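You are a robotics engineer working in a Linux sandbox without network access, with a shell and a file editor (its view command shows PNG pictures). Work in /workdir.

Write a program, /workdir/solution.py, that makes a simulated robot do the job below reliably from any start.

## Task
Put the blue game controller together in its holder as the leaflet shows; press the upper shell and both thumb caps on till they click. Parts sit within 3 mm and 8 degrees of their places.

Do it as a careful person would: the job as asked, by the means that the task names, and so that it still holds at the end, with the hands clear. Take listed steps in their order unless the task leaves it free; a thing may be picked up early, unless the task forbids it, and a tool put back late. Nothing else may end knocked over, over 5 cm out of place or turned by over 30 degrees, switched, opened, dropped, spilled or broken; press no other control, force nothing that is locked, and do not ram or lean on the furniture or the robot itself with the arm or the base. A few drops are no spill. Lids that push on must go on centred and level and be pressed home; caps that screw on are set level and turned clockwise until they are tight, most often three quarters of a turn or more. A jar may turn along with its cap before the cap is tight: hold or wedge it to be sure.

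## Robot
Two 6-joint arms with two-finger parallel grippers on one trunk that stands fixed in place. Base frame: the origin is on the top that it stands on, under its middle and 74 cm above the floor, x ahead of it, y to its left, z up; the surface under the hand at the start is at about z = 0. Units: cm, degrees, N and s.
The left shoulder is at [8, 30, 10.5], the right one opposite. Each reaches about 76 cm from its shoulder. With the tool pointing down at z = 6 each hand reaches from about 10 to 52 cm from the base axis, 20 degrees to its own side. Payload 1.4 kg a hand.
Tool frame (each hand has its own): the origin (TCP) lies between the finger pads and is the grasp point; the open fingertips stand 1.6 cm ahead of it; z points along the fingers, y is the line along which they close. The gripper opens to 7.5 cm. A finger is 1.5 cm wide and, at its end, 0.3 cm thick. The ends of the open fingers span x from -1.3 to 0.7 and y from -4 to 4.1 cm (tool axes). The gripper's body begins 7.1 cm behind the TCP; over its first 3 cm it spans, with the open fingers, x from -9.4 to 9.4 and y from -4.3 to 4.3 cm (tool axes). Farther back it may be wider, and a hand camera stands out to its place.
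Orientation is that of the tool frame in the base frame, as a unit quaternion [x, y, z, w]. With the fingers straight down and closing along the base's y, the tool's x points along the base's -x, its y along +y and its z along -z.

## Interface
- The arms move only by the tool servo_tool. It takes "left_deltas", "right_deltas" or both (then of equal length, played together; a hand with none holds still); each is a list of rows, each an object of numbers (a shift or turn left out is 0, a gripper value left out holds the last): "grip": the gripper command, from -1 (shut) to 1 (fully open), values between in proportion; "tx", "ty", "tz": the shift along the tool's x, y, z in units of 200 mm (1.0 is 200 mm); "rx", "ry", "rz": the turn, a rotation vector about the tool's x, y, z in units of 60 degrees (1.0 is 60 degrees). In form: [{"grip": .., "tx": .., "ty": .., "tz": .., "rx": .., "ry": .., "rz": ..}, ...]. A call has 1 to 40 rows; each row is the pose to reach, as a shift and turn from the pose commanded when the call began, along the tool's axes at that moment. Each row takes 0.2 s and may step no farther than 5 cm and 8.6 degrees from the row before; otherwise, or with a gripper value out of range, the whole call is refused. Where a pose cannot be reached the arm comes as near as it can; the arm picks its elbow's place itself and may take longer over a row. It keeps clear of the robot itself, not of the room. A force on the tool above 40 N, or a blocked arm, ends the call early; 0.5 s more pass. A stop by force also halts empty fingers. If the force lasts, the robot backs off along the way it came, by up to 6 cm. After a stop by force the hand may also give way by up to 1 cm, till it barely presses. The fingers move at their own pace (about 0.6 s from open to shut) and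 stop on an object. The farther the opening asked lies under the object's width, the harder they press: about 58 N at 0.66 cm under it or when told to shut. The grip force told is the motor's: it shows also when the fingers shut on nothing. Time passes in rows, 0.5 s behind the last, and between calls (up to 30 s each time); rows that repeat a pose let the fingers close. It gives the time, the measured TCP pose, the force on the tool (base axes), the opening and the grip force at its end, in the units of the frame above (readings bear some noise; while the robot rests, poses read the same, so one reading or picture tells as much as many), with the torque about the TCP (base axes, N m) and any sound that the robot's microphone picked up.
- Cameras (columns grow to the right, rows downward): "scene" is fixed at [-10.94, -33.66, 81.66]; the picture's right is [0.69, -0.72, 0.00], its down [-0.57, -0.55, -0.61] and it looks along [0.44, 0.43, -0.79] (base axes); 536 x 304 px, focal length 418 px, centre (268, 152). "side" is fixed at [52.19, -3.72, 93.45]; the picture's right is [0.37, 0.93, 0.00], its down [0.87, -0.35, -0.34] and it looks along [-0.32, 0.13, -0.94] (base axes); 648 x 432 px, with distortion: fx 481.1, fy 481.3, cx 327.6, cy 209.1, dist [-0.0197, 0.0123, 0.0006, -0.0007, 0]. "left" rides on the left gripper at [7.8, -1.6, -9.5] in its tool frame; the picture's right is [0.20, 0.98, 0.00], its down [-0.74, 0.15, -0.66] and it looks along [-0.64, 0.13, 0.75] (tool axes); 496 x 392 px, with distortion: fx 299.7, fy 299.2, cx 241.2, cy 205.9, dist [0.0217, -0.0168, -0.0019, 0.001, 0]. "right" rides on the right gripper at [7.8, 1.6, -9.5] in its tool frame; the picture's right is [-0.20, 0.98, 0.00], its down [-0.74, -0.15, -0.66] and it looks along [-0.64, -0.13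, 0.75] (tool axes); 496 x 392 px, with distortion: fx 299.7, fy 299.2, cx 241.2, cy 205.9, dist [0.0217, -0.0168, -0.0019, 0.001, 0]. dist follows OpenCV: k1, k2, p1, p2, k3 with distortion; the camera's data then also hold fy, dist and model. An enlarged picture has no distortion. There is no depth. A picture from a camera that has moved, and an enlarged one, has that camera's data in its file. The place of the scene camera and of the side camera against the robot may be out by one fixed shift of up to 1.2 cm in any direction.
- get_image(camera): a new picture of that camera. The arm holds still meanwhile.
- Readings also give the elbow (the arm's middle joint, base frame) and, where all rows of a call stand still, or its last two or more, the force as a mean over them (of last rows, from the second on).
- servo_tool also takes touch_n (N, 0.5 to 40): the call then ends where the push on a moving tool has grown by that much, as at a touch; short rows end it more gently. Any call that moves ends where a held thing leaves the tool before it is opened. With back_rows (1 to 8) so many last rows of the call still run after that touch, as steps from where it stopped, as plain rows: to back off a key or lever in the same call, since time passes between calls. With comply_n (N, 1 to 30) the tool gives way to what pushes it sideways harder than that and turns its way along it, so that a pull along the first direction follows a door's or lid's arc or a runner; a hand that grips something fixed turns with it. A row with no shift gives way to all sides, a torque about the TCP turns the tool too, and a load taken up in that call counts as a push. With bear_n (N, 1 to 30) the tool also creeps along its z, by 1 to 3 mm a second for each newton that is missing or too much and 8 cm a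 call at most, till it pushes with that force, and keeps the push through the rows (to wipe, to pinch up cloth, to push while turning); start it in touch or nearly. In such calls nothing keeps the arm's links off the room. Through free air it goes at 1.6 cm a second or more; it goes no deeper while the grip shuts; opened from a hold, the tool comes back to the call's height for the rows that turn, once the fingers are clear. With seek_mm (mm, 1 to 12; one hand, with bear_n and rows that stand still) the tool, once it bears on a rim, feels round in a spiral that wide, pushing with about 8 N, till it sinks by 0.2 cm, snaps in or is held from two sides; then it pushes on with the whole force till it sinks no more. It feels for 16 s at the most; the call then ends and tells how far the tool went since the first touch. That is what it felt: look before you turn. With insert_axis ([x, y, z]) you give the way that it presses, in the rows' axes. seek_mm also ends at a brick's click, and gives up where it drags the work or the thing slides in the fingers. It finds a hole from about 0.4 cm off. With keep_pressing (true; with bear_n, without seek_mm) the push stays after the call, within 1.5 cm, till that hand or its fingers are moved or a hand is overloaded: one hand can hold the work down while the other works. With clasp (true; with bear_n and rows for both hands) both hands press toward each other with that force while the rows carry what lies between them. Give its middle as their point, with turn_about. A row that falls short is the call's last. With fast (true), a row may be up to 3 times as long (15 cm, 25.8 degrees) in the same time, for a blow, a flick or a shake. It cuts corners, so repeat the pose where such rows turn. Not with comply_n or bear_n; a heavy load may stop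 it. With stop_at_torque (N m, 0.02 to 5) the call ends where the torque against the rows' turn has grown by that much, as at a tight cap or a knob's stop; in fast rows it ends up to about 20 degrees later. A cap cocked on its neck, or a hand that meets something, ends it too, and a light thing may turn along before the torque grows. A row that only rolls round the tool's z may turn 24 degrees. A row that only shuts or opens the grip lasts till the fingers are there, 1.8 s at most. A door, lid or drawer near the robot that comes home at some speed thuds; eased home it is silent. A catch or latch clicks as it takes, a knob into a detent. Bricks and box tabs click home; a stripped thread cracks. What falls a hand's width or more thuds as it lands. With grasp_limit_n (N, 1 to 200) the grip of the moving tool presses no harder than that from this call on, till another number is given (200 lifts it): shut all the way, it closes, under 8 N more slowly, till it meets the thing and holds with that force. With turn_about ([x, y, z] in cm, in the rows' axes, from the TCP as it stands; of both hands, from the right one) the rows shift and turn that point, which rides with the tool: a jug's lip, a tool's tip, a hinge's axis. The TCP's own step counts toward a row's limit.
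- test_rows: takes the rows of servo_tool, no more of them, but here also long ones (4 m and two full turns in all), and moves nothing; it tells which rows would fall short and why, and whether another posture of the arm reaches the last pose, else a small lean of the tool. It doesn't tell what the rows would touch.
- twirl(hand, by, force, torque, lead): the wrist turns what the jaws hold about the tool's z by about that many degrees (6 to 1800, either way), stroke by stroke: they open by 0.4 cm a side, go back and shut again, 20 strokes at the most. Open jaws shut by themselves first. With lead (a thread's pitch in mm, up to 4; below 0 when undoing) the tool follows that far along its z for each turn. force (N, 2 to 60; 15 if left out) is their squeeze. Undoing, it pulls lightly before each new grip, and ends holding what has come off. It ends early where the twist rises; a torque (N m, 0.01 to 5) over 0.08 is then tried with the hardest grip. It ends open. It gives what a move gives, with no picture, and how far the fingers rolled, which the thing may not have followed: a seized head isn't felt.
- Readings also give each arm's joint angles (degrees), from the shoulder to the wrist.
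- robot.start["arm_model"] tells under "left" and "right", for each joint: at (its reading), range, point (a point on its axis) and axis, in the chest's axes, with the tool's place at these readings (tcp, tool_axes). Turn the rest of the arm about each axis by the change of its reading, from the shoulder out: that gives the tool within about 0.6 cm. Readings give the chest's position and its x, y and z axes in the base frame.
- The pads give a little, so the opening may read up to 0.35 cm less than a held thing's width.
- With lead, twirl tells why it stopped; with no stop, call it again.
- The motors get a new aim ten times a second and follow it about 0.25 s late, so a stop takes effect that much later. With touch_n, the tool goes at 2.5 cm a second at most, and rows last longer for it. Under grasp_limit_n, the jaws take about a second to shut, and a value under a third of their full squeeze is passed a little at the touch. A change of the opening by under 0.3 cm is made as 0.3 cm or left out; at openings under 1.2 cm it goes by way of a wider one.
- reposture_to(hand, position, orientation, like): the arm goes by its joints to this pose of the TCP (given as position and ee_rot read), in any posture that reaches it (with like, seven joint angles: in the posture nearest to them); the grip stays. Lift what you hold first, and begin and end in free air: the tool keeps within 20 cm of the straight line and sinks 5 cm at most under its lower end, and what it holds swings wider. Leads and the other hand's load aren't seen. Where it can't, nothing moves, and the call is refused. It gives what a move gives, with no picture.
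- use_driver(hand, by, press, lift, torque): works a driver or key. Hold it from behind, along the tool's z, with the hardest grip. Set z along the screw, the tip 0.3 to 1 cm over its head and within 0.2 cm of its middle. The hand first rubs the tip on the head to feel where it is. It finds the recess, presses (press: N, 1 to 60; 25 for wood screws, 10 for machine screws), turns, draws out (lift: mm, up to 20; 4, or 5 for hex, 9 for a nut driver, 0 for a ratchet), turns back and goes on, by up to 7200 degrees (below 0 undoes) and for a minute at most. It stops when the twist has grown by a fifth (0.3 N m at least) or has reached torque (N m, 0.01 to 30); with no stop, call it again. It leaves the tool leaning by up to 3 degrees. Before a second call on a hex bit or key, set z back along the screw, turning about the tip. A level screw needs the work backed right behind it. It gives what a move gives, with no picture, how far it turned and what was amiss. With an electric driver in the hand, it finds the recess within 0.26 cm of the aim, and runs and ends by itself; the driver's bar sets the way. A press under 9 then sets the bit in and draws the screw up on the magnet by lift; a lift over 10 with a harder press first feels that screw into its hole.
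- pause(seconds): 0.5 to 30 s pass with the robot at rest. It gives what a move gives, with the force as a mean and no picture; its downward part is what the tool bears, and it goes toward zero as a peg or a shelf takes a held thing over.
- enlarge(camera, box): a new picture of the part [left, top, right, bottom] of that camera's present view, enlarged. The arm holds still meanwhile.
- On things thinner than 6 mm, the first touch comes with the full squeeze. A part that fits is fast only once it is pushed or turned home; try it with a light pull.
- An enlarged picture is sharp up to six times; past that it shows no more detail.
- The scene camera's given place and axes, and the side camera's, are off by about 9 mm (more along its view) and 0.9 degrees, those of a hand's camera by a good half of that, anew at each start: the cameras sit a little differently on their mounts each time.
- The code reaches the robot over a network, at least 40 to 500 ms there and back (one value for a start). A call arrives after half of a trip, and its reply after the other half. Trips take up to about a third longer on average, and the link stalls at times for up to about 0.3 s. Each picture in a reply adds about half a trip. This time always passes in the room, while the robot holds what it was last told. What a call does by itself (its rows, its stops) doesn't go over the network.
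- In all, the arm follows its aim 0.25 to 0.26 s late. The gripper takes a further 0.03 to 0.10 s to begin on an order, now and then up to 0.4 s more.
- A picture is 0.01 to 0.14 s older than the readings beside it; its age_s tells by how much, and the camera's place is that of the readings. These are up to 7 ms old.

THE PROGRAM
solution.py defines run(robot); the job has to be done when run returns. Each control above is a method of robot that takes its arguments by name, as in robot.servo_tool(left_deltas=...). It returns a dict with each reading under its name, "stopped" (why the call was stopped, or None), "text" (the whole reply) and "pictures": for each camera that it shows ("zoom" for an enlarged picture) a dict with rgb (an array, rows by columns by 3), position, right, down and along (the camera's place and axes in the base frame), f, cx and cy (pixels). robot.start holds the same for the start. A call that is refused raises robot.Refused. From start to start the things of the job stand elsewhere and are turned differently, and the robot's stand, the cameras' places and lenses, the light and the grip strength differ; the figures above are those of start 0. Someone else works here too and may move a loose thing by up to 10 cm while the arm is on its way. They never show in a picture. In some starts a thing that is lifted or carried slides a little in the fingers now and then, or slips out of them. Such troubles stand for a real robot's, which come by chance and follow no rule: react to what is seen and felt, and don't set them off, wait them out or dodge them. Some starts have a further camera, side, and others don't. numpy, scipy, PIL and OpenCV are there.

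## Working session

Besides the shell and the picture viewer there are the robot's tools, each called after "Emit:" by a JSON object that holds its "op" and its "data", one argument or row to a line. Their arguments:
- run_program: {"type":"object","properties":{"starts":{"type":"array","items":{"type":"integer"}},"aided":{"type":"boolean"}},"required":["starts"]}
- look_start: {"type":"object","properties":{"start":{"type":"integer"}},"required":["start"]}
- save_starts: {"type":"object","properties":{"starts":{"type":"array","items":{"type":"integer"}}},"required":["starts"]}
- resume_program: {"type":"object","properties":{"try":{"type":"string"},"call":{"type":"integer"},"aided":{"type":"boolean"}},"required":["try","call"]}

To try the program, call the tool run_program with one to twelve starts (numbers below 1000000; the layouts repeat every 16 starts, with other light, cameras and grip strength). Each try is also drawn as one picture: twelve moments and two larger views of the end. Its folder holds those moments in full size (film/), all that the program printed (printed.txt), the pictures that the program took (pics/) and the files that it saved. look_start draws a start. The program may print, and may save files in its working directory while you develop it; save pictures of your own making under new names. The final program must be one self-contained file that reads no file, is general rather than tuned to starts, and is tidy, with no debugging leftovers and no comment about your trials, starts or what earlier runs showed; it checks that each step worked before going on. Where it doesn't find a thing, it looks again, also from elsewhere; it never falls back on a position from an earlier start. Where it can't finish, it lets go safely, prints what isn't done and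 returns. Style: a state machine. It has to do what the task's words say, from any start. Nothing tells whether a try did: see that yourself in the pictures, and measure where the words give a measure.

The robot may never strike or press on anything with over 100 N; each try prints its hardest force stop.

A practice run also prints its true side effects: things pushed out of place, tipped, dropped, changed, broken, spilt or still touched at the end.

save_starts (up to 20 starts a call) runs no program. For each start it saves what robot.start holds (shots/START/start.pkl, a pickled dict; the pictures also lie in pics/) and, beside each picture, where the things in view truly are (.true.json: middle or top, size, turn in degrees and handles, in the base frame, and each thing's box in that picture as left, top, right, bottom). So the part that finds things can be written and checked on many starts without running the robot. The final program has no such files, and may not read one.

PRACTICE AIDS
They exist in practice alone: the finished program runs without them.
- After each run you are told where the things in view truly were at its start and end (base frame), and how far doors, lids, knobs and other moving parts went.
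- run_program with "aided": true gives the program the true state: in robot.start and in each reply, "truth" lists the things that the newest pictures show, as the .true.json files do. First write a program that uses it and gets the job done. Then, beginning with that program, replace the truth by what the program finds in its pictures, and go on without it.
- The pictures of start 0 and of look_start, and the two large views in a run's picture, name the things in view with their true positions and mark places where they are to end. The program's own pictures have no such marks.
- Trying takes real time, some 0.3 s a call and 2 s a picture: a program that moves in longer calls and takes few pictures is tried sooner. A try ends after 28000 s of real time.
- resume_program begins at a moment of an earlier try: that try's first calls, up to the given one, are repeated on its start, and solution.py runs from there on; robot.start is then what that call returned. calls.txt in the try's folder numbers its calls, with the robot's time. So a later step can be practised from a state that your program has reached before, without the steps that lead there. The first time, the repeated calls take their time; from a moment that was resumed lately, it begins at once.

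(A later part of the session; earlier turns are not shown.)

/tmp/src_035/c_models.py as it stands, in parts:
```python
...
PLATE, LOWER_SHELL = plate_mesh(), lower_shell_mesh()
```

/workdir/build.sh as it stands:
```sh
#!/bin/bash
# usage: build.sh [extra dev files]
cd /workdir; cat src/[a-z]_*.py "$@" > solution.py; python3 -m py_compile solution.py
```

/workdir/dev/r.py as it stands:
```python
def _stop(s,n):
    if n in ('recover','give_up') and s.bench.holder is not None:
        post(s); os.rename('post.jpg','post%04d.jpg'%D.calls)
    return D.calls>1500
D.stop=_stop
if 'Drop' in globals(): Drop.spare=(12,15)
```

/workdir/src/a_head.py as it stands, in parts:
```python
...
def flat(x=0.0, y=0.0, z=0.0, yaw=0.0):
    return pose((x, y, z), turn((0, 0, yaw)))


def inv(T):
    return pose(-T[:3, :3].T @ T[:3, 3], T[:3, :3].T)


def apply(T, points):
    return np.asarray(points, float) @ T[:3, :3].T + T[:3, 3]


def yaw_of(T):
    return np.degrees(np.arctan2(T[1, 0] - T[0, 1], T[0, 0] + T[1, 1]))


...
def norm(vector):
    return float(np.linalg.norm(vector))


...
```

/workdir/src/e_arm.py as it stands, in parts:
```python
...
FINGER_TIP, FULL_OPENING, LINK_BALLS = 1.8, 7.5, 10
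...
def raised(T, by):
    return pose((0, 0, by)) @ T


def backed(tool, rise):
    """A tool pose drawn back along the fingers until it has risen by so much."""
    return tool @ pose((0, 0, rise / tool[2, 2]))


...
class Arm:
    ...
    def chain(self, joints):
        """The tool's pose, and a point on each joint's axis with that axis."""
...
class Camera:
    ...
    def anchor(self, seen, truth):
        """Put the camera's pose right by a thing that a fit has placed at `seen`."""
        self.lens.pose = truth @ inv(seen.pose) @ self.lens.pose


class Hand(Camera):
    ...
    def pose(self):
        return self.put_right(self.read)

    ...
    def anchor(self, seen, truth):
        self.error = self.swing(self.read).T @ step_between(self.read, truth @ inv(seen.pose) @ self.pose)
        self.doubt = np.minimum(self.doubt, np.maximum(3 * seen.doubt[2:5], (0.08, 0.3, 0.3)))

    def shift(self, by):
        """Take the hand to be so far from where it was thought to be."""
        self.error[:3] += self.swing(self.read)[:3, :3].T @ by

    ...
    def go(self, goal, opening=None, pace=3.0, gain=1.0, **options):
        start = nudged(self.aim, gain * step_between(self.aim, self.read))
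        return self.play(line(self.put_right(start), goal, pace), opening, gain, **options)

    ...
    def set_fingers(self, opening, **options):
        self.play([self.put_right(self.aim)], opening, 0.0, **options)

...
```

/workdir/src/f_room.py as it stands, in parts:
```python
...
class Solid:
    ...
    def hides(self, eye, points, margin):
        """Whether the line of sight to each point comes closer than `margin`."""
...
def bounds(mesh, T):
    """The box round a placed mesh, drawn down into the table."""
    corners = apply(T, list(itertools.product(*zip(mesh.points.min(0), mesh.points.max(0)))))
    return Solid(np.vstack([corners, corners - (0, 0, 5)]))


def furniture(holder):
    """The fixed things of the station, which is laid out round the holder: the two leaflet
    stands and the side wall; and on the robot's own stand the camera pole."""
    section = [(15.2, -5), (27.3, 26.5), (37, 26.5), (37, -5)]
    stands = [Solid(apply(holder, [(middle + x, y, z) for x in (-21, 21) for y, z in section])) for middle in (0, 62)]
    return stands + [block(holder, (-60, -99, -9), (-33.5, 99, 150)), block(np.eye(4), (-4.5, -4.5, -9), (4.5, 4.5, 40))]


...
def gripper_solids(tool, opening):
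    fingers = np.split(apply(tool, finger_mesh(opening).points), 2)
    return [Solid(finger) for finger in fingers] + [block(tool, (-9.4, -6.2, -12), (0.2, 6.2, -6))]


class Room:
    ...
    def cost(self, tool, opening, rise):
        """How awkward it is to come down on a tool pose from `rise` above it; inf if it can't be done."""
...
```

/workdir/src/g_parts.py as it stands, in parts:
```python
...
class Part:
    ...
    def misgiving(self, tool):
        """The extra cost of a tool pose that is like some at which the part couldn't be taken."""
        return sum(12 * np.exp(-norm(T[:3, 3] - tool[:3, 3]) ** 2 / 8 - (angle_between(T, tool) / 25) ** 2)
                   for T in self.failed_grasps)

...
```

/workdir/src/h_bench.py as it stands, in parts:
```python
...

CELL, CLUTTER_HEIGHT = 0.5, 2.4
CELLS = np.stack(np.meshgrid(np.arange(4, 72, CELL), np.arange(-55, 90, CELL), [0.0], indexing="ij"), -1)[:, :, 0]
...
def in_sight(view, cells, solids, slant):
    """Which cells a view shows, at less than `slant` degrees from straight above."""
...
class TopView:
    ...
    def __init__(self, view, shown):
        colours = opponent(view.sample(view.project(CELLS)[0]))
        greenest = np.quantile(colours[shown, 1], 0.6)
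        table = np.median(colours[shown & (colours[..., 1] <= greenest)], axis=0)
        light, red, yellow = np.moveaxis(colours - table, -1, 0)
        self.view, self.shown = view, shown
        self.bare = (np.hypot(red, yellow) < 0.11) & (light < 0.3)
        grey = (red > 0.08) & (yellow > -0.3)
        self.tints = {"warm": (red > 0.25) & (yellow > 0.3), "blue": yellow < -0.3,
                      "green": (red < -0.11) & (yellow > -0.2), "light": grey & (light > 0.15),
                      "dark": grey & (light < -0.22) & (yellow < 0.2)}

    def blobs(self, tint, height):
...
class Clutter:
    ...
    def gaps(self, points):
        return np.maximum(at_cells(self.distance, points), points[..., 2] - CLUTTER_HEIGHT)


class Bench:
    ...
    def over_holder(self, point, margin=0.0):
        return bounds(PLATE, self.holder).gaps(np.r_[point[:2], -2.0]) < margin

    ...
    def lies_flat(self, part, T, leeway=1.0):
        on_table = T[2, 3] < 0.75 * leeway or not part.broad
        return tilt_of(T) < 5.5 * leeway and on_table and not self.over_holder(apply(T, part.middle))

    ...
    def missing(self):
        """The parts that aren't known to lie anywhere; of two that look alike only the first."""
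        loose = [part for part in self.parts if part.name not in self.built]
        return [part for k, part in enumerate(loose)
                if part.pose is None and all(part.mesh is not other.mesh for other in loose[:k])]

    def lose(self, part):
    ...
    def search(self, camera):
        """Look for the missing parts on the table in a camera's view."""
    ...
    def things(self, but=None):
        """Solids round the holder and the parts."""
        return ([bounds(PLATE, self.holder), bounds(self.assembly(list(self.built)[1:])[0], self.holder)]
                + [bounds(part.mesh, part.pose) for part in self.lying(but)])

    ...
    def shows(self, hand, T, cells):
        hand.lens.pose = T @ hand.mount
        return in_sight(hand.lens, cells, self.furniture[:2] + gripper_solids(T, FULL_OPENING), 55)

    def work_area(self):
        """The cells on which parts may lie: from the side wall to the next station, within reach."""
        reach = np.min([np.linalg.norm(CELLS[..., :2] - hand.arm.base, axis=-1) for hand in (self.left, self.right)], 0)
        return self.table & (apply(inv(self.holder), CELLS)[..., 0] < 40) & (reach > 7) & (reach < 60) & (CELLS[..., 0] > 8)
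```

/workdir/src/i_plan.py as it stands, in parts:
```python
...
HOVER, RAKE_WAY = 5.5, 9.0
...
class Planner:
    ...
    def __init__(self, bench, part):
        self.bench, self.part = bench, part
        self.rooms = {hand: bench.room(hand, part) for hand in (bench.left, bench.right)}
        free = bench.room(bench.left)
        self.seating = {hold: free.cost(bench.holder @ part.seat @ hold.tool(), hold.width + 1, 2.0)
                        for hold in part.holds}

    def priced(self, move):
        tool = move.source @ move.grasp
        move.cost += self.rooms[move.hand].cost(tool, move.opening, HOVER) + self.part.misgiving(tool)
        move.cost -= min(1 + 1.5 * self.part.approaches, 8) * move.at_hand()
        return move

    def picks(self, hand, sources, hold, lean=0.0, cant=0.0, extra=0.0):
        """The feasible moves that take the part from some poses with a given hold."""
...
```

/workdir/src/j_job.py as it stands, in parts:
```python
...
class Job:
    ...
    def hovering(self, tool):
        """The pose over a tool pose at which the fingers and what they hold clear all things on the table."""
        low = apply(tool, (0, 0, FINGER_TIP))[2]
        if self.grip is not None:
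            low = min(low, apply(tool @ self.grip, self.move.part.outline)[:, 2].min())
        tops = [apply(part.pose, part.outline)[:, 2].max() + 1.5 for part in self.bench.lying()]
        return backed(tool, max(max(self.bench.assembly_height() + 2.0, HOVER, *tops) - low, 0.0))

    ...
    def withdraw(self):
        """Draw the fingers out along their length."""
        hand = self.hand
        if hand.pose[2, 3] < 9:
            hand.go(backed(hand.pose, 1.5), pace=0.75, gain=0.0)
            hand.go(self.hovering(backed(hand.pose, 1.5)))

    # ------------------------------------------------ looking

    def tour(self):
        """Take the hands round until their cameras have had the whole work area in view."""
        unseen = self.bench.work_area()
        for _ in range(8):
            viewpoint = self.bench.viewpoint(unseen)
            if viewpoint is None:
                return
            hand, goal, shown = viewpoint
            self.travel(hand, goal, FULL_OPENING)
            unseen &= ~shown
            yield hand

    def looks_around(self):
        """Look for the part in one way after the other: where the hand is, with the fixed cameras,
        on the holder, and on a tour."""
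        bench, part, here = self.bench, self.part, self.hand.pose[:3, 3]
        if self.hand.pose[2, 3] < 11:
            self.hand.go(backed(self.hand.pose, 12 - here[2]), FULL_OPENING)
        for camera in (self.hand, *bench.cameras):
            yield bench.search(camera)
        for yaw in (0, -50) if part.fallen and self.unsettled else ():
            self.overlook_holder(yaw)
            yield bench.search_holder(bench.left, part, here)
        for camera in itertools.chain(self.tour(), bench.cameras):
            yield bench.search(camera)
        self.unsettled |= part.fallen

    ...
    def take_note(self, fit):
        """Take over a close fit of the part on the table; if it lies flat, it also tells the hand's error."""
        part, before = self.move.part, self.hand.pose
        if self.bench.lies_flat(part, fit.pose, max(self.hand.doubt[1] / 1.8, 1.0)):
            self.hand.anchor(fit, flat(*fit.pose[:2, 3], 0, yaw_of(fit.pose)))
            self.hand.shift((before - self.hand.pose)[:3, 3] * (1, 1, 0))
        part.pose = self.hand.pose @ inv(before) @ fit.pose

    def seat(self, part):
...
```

```bash
cd /workdir && cp -r src /tmp/src_037 && python3 - <<'E'
import re
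def sub(f,a,b):
    s=open(f).read(); assert s.count(a)==1,(f,a,s.count(a)); open(f,'w').write(s.replace(a,b))
B='src/h_bench.py'; J='src/j_job.py'; P='src/i_plan.py'; R='src/f_room.py'
sub(B,'''        loose = [part for part in self.parts if part.name not in self.built]
        return [part for k, part in enumerate(loose)
                if part.pose is None and all(part.mesh is not other.mesh for other in loose[:k])]
''','''        unknown = [part for part in self.parts if part.name not in self.built and part.pose is None]
        return [part for k, part in enumerate(unknown) if all(part.mesh is not other.mesh for other in unknown[:k])]
''')
sub(B,'''        self.view, self.shown = view, shown
        self.bare = (np.hypot(red, yellow) < 0.11) & (light < 0.3)
        grey = (red > 0.08) & (yellow > -0.3)
        self.tints = {"warm": (red > 0.25) & (yellow > 0.3), "blue": yellow < -0.3,
                      "green": (red < -0.11) & (yellow > -0.2), "light": grey & (light > 0.15),
                      "dark": grey & (light < -0.22) & (yellow < 0.2)}
''','''        self.view, self.shown = view, shown
        grey = (red > 0.08) & (yellow > -0.3)
        self.tints = {"warm": (red > 0.25) & (yellow > 0.3), "blue": yellow < -0.3,
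                      "green": (red < -0.11) & (yellow > -0.2), "light": grey & (light > 0.15),
                      "dark": grey & (light < -0.22) & (yellow < 0.2)}
        self.bare = (np.hypot(red, yellow) < 0.11) & (light < 0.3) & ~self.tints["dark"]
''')
sub(B,'CELL, CLUTTER_HEIGHT = 0.5, 2.4','CELL, CLUTTER_HEIGHT = 0.5, 3.2')
sub(B,'''        return in_sight(hand.lens, cells, self.furniture[:2] + gripper_solids(T, FULL_OPENING), 55)''',
'''        blinds = self.furniture[:2] + [bounds(LOWER_SHELL, raised(self.holder, 1.0))] + gripper_solids(T, FULL_OPENING)
        return in_sight(hand.lens, cells, blinds, 55)''')
sub(J,'''        """Take over a close fit of the part on the table; if it lies flat, it also tells the hand's error."""
        part, before = self.move.part, self.hand.pose
        if self.bench.lies_flat(part, fit.pose, max(self.hand.doubt[1] / 1.8, 1.0)):
            self.hand.anchor(fit, flat(*fit.pose[:2, 3], 0, yaw_of(fit.pose)))
            self.hand.shift((before - self.hand.pose)[:3, 3] * (1, 1, 0))
        part.pose = self.hand.pose @ inv(before) @ fit.pose
''','''        """Take over a close fit of the part.  If it lies on the table, that also tells the hand's error."""
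        bench, hand, part, before = self.bench, self.hand, self.move.part, self.hand.pose
        low = apply(fit.pose, part.outline)[:, 2].min()
        if bench.lies_flat(part, fit.pose, max(hand.doubt[1] / 1.8, 1.0)):
            hand.anchor(fit, flat(*fit.pose[:2, 3], 0, yaw_of(fit.pose)))
            hand.shift((before - hand.pose)[:3, 3] * (1, 1, 0))
        elif (low < 0.3 or not part.broad) and not bench.over_holder(apply(fit.pose, part.middle)):
            hand.shift((0, 0, -low))
        part.pose = hand.pose @ inv(before) @ fit.pose
''')
sub(J,'''        if hand.pose[2, 3] < 9:
            hand.go(backed(hand.pose, 1.5), pace=0.75, gain=0.0)
            hand.go(self.hovering(backed(hand.pose, 1.5)))
''','''        if self.hovering(hand.pose)[2, 3] > hand.pose[2, 3] + 0.7:
            hand.go(backed(hand.pose, 1.5), pace=0.75, gain=0.0)
            hand.go(self.hovering(hand.pose))
''')
sub(J,'''    def tour(self):
        """Take the hands round until their cameras have had the whole work area in view."""
        unseen = self.bench.work_area()
        for _ in range(8):
''','''    def tour(self, area=True, stops=8):
        """Take the hands round until their cameras have had the work area, or some of its cells, in view."""
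        unseen = self.bench.work_area() & area
        for _ in range(stops):
''')
sub(J,'''        """Look for the part in one way after the other: where the hand is, with the fixed cameras,
        on the holder, and on a tour."""
        bench, part, here = self.bench, self.part, self.hand.pose[:3, 3]
        if self.hand.pose[2, 3] < 11:
            self.hand.go(backed(self.hand.pose, 12 - here[2]), FULL_OPENING)
        for camera in (self.hand, *bench.cameras):
            yield bench.search(camera)
''','''        """Look for the part in one way after the other: round about the hand, with the fixed cameras,
        on the holder, and on a tour."""
        bench, part, here = self.bench, self.part, self.hand.pose[:3, 3]
        self.hand.set_fingers(FULL_OPENING)
        nearby = np.linalg.norm(CELLS[..., :2] - here[:2], axis=-1) < 14
        for camera in itertools.chain([self.hand], self.tour(nearby, 2), bench.cameras):
            yield bench.search(camera)
''')
sub(P,'''                        for hold in part.holds}

    def priced(self, move):
        tool = move.source @ move.grasp
        move.cost += self.rooms[move.hand].cost(tool, move.opening, HOVER) + self.part.misgiving(tool)
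''','''                        for hold in part.holds}
        self.things = bench.things(part)

    def priced(self, move):
        tool, middle = move.source @ move.grasp, apply(move.source, [self.part.middle])
        eye = apply(tool, move.hand.mount[:3, 3])
        move.cost += self.rooms[move.hand].cost(tool, move.opening, HOVER) + self.part.misgiving(tool)
        move.cost += 15 * any(thing.gaps(middle) > 0.3 and thing.hides(eye, middle, 0.2) for thing in self.things)
''')
sub(R,'for x in (-21, 21) for y, z in section','for x in (-22, 22.5) for y, z in section')
E
cat dev/s1.py; time python3 dev/s1.py 0 1 2 3 4 5 6 7 8 9 10 11 12 13 14 15 2>&1 | cut -c1-150 | grep -v "left .* cost [0-4]\.[0-9] " | head -80
```

```text
exec(open('/workdir/dev/load.py').read())
TN={'red rumble motor':0,'yellow rumble motor':1,'battery pack':2,'controller board':3,'orange key row':4,'cross key':5,'upper controller shell':6}
def setup(st):
    job=Job(FakeRobot(st)); b=job.bench
    b.put_holder(flat(*HOLDER[st],0,-90)); caps=[7,8]
    for t in things(st):
        k=TN.get(t['name'],caps.pop(0) if t['name']=='thumb cap' and caps else None)
        if k is None: 
            c=np.array(t['centre']); loc=apply(inv(flat(*c[:2],0,t['yaw'])),CELLS)
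            if t['size'][0]<22 and t['foot_top_z'][0]<2 and 'holder' not in t['name'] and 'lower' not in t['name']:
                b.taken|=(np.abs(loc[...,:2])<np.array(t['size'][:2])/2+0.2).all(-1)
            continue
        p=b.parts[k]; p.pose=flat(*t['centre'][:2],0,t['yaw'])@p.upright[0]
        p.pose=raised(p.pose,t['foot_top_z'][0])
    b.free=~b.taken&b.table
    return job
if __name__=='__main__':
  for st in map(int,sys.argv[1:]):
    job=setup(st); b=job.bench
    for p in b.parts:
        if p.pose is None: print(st,p.name,'not listed'); continue
        t0=time.time(); m=Planner(b,p).choose(True)
        if m is None: print(st,p.name,'NO WAY',p.pose[:3,3]); continue
        t=m.source@m.grasp
        if m.spot is not None or m.pull is not None or m.cost>4: print(st,m.hand.name,m.part.name,f'cost {m.cost:.1f}',(m.hold.yaw,round(m.hold.width,2),np.round(m.hold.middle,1).tolist()),'open %.1f'%m.opening,'tool yaw %.0f tilt %.0f'%(yaw_of(t@inv(DOWN)),180-tilt_of(t)),'from',m.source[:3,3],'spot',None if m.spot is None else (m.spot[:2,3],round(yaw_of(m.spot))),'' if m.pull is None else m.pull,'%.1fs'%(time.time()-t0),'on it:',getattr(b.lying_on(p),'name',None))
        p.pose=None; b.set_built(p,True)
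0 right battery cost 0.9 (0, 3.02, [0.0, 0.0]) open 4.6 tool yaw 15 tilt 15 from [35.9  5.2  0. ] spot (array([16.5,  0. ]), 90)  0.3s on it: None
0 right cross key cost 2.4 (90, 2.2, [0.0, 0.0]) open 3.8 tool yaw -52 tilt 0 from [ 44.2 -16.1   0. ] spot (array([16.5,  0. ]), 0)  0.3s on it: None
0 right upper shell cost 0.3 (180, 5.59, [0.0, 1.8]) open 7.2 tool yaw 100 tilt 0 from [ 23.71 -11.82   0.  ] spot (array([16.42, -7.54]), -60)  0.5s 
1 left left thumb cap cost 5.2 (90, 2.0, [0.0, 0.0]) open 3.6 tool yaw -52 tilt 0 from [45.1 13.2  0. ] spot None  0.6s on it: None
2 right key row cost 0.1 (90, 4.39, [0.0, 0.0]) open 6.0 tool yaw 78 tilt 0 from [ 19.5 -15.7   0. ] spot (array([19.,  0.]), 0)  0.2s on it: None
2 right upper shell cost 0.6 (180, 5.59, [0.0, 1.8]) open 7.2 tool yaw 108 tilt 0 from [ 31.51 -10.43   0.  ] spot (array([16.41,  2.5 ]), -90)  0.2s 
3 right upper shell cost 0.6 (180, 5.59, [0.0, 1.8]) open 7.2 tool yaw -31 tilt 0 from [36.05 -5.02  0.  ] spot (array([21.41,  0.  ]), -90)  2.0s on 
5 left red motor cost 5.3 (60, 1.98, [0.0, 0.0]) open 3.6 tool yaw -71 tilt 0 from [12.6 -0.5  0. ] spot None  0.5s on it: None
5 right key row cost 24.8 (0, 0.84, [-1.2, 0.0]) open 2.4 tool yaw 23 tilt 35 from [ 59.8 -13.    0. ] spot (array([24.,  0.]), 30)  0.4s on it: None
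5 right upper shell cost 0.1 (180, 5.59, [0.0, 1.8]) open 7.2 tool yaw 73 tilt 0 from [32.51 -8.67  0.  ] spot (array([21.41, -2.5 ]), -90)  0.3s on i
6 right red motor cost 0.7 (90, 1.98, [0.0, 0.0]) open 3.6 tool yaw 38 tilt 15 from [42.4 -2.8  0. ] spot (array([26.5,  2.5]), 0)  0.8s on it: None
6 right board cost 0.9 (270, 2.4, [0.0, -0.8]) open 4.0 tool yaw -17 tilt 0 from [21.2  9.1  0. ] spot (array([16.5, -2.5]), 180)  1.6s on it: None
6 right key row cost 0.0 (0, 0.84, [0.0, 0.0]) open 2.4 tool yaw 34 tilt 0 from [ 29.2 -12.9   0. ] spot (array([19.,  0.]), 30)  0.2s on it: None
6 right upper shell cost 0.4 (180, 5.59, [0.0, 1.8]) open 7.2 tool yaw 86 tilt 0 from [ 40.41 -13.89   0.  ] spot (array([16.41,  5.  ]), -90)  0.4s o
7 left cross key cost 5.0 (90, 2.2, [0.0, 0.0]) open 3.8 tool yaw -3 tilt 30 from [13.1 24.4  0. ] spot (array([26.5, 15. ]), 150)  1.0s on it: None
7 right upper shell cost 0.4 (180, 5.59, [0.0, 1.8]) open 7.2 tool yaw 94 tilt 0 from [35.31 -6.41  0.  ] spot (array([18.91,  2.5 ]), -90)  0.3s on i
8 right key row cost 0.0 (90, 4.39, [0.0, 0.0]) open 6.0 tool yaw 71 tilt 0 from [13.9 -9.3  0. ] spot (array([16.5,  0. ]), 0)  0.3s on it: None
8 right upper shell cost 0.1 (0, 5.59, [0.0, 1.8]) open 7.2 tool yaw -5 tilt 0 from [ 33.19 -17.49   0.  ] spot (array([19.  , -5.09]), 0)  1.7s on it
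8 left left thumb cap cost 5.8 (60, 2.0, [0.0, 0.0]) open 3.6 tool yaw -132 tilt 0 from [45.5  5.5  0. ] spot None  0.6s on it: None
10 left board cost 41.6 (195, 0.42, [-5, 0]) open 2.4 tool yaw -6 tilt 36 from [54.5 40.7  0. ] spot (array([36.5, 32.5]), -150)  4.9s on it: None
10 right key row cost 2.6 (0, 0.84, [1.2, 0.0]) open 2.4 tool yaw 52 tilt 27 from [44.7  4.5  0. ] spot (array([24. ,  2.5]), 30)  0.5s on it: None
10 right upper shell cost 0.3 (180, 5.59, [0.0, 1.8]) open 7.2 tool yaw 81 tilt 0 from [35.71 -9.59  0.  ] spot (array([18.91,  0.  ]), -90)  0.6s on 
10 right right thumb cap cost 0.7 (90, 2.0, [0.0, 0.0]) open 3.6 tool yaw 40 tilt 15 from [45.7 -1.4  0. ] spot (array([26.5,  7.5]), 0)  0.7s on it: 
12 left board cost 5.0 (90, 2.4, [0.0, -0.8]) open 4.0 tool yaw -2 tilt 0 from [20.3 24.5  0. ] spot None  0.7s on it: None
12 right key row cost 0.2 (90, 4.39, [0.0, 0.0]) open 6.0 tool yaw 96 tilt 0 from [ 22.2 -12.5   0. ] spot (array([21.5,  0. ]), 0)  0.2s on it: None
12 right upper shell cost 0.4 (0, 5.59, [0.0, 1.8]) open 7.2 tool yaw 88 tilt 0 from [40.49 -9.4   0.  ] spot (array([19.  ,  2.41]), 0)  1.2s on it: 
14 right upper shell cost 0.3 (0, 5.59, [0.0, 1.8]) open 7.2 tool yaw 89 tilt 0 from [38.69 -7.8   0.  ] spot (array([ 19.  , -10.09]), 0)  2.0s on it
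15 left battery cost 27.4 (270, 1.5, [-0.0, -2.5]) open 1.5 tool yaw 10 tilt 36 from [58.7 39.5  0. ] spot None [-8.86 -1.56  0.  ] 0.8s on it: None
15 right cross key cost 0.0 (90, 2.2, [0.0, 0.0]) open 3.8 tool yaw 51 tilt 0 from [ 18.6 -11.1   0. ] spot (array([19.,  0.]), 0)  0.1s on it: None
15 right upper shell cost 0.5 (180, 5.59, [0.0, 1.8]) open 7.2 tool yaw 90 tilt 0 from [ 39.91 -10.1    0.  ] spot (array([16.41, -5.  ]), -90)  0.7s 
15 right right thumb cap cost 2.3 (90, 2.0, [0.0, 0.0]) open 3.6 tool yaw 12 tilt 27 from [ 51.2 -12.6   0. ] spot (array([24.,  0.]), 0)  0.8s on it:
real	1m17.059s
user	1m16.420s
sys	0m0.864s
```

```bash
cd /workdir && ./build.sh dev/tail.py dev/r.py && echo ok
```

```text
ok
```

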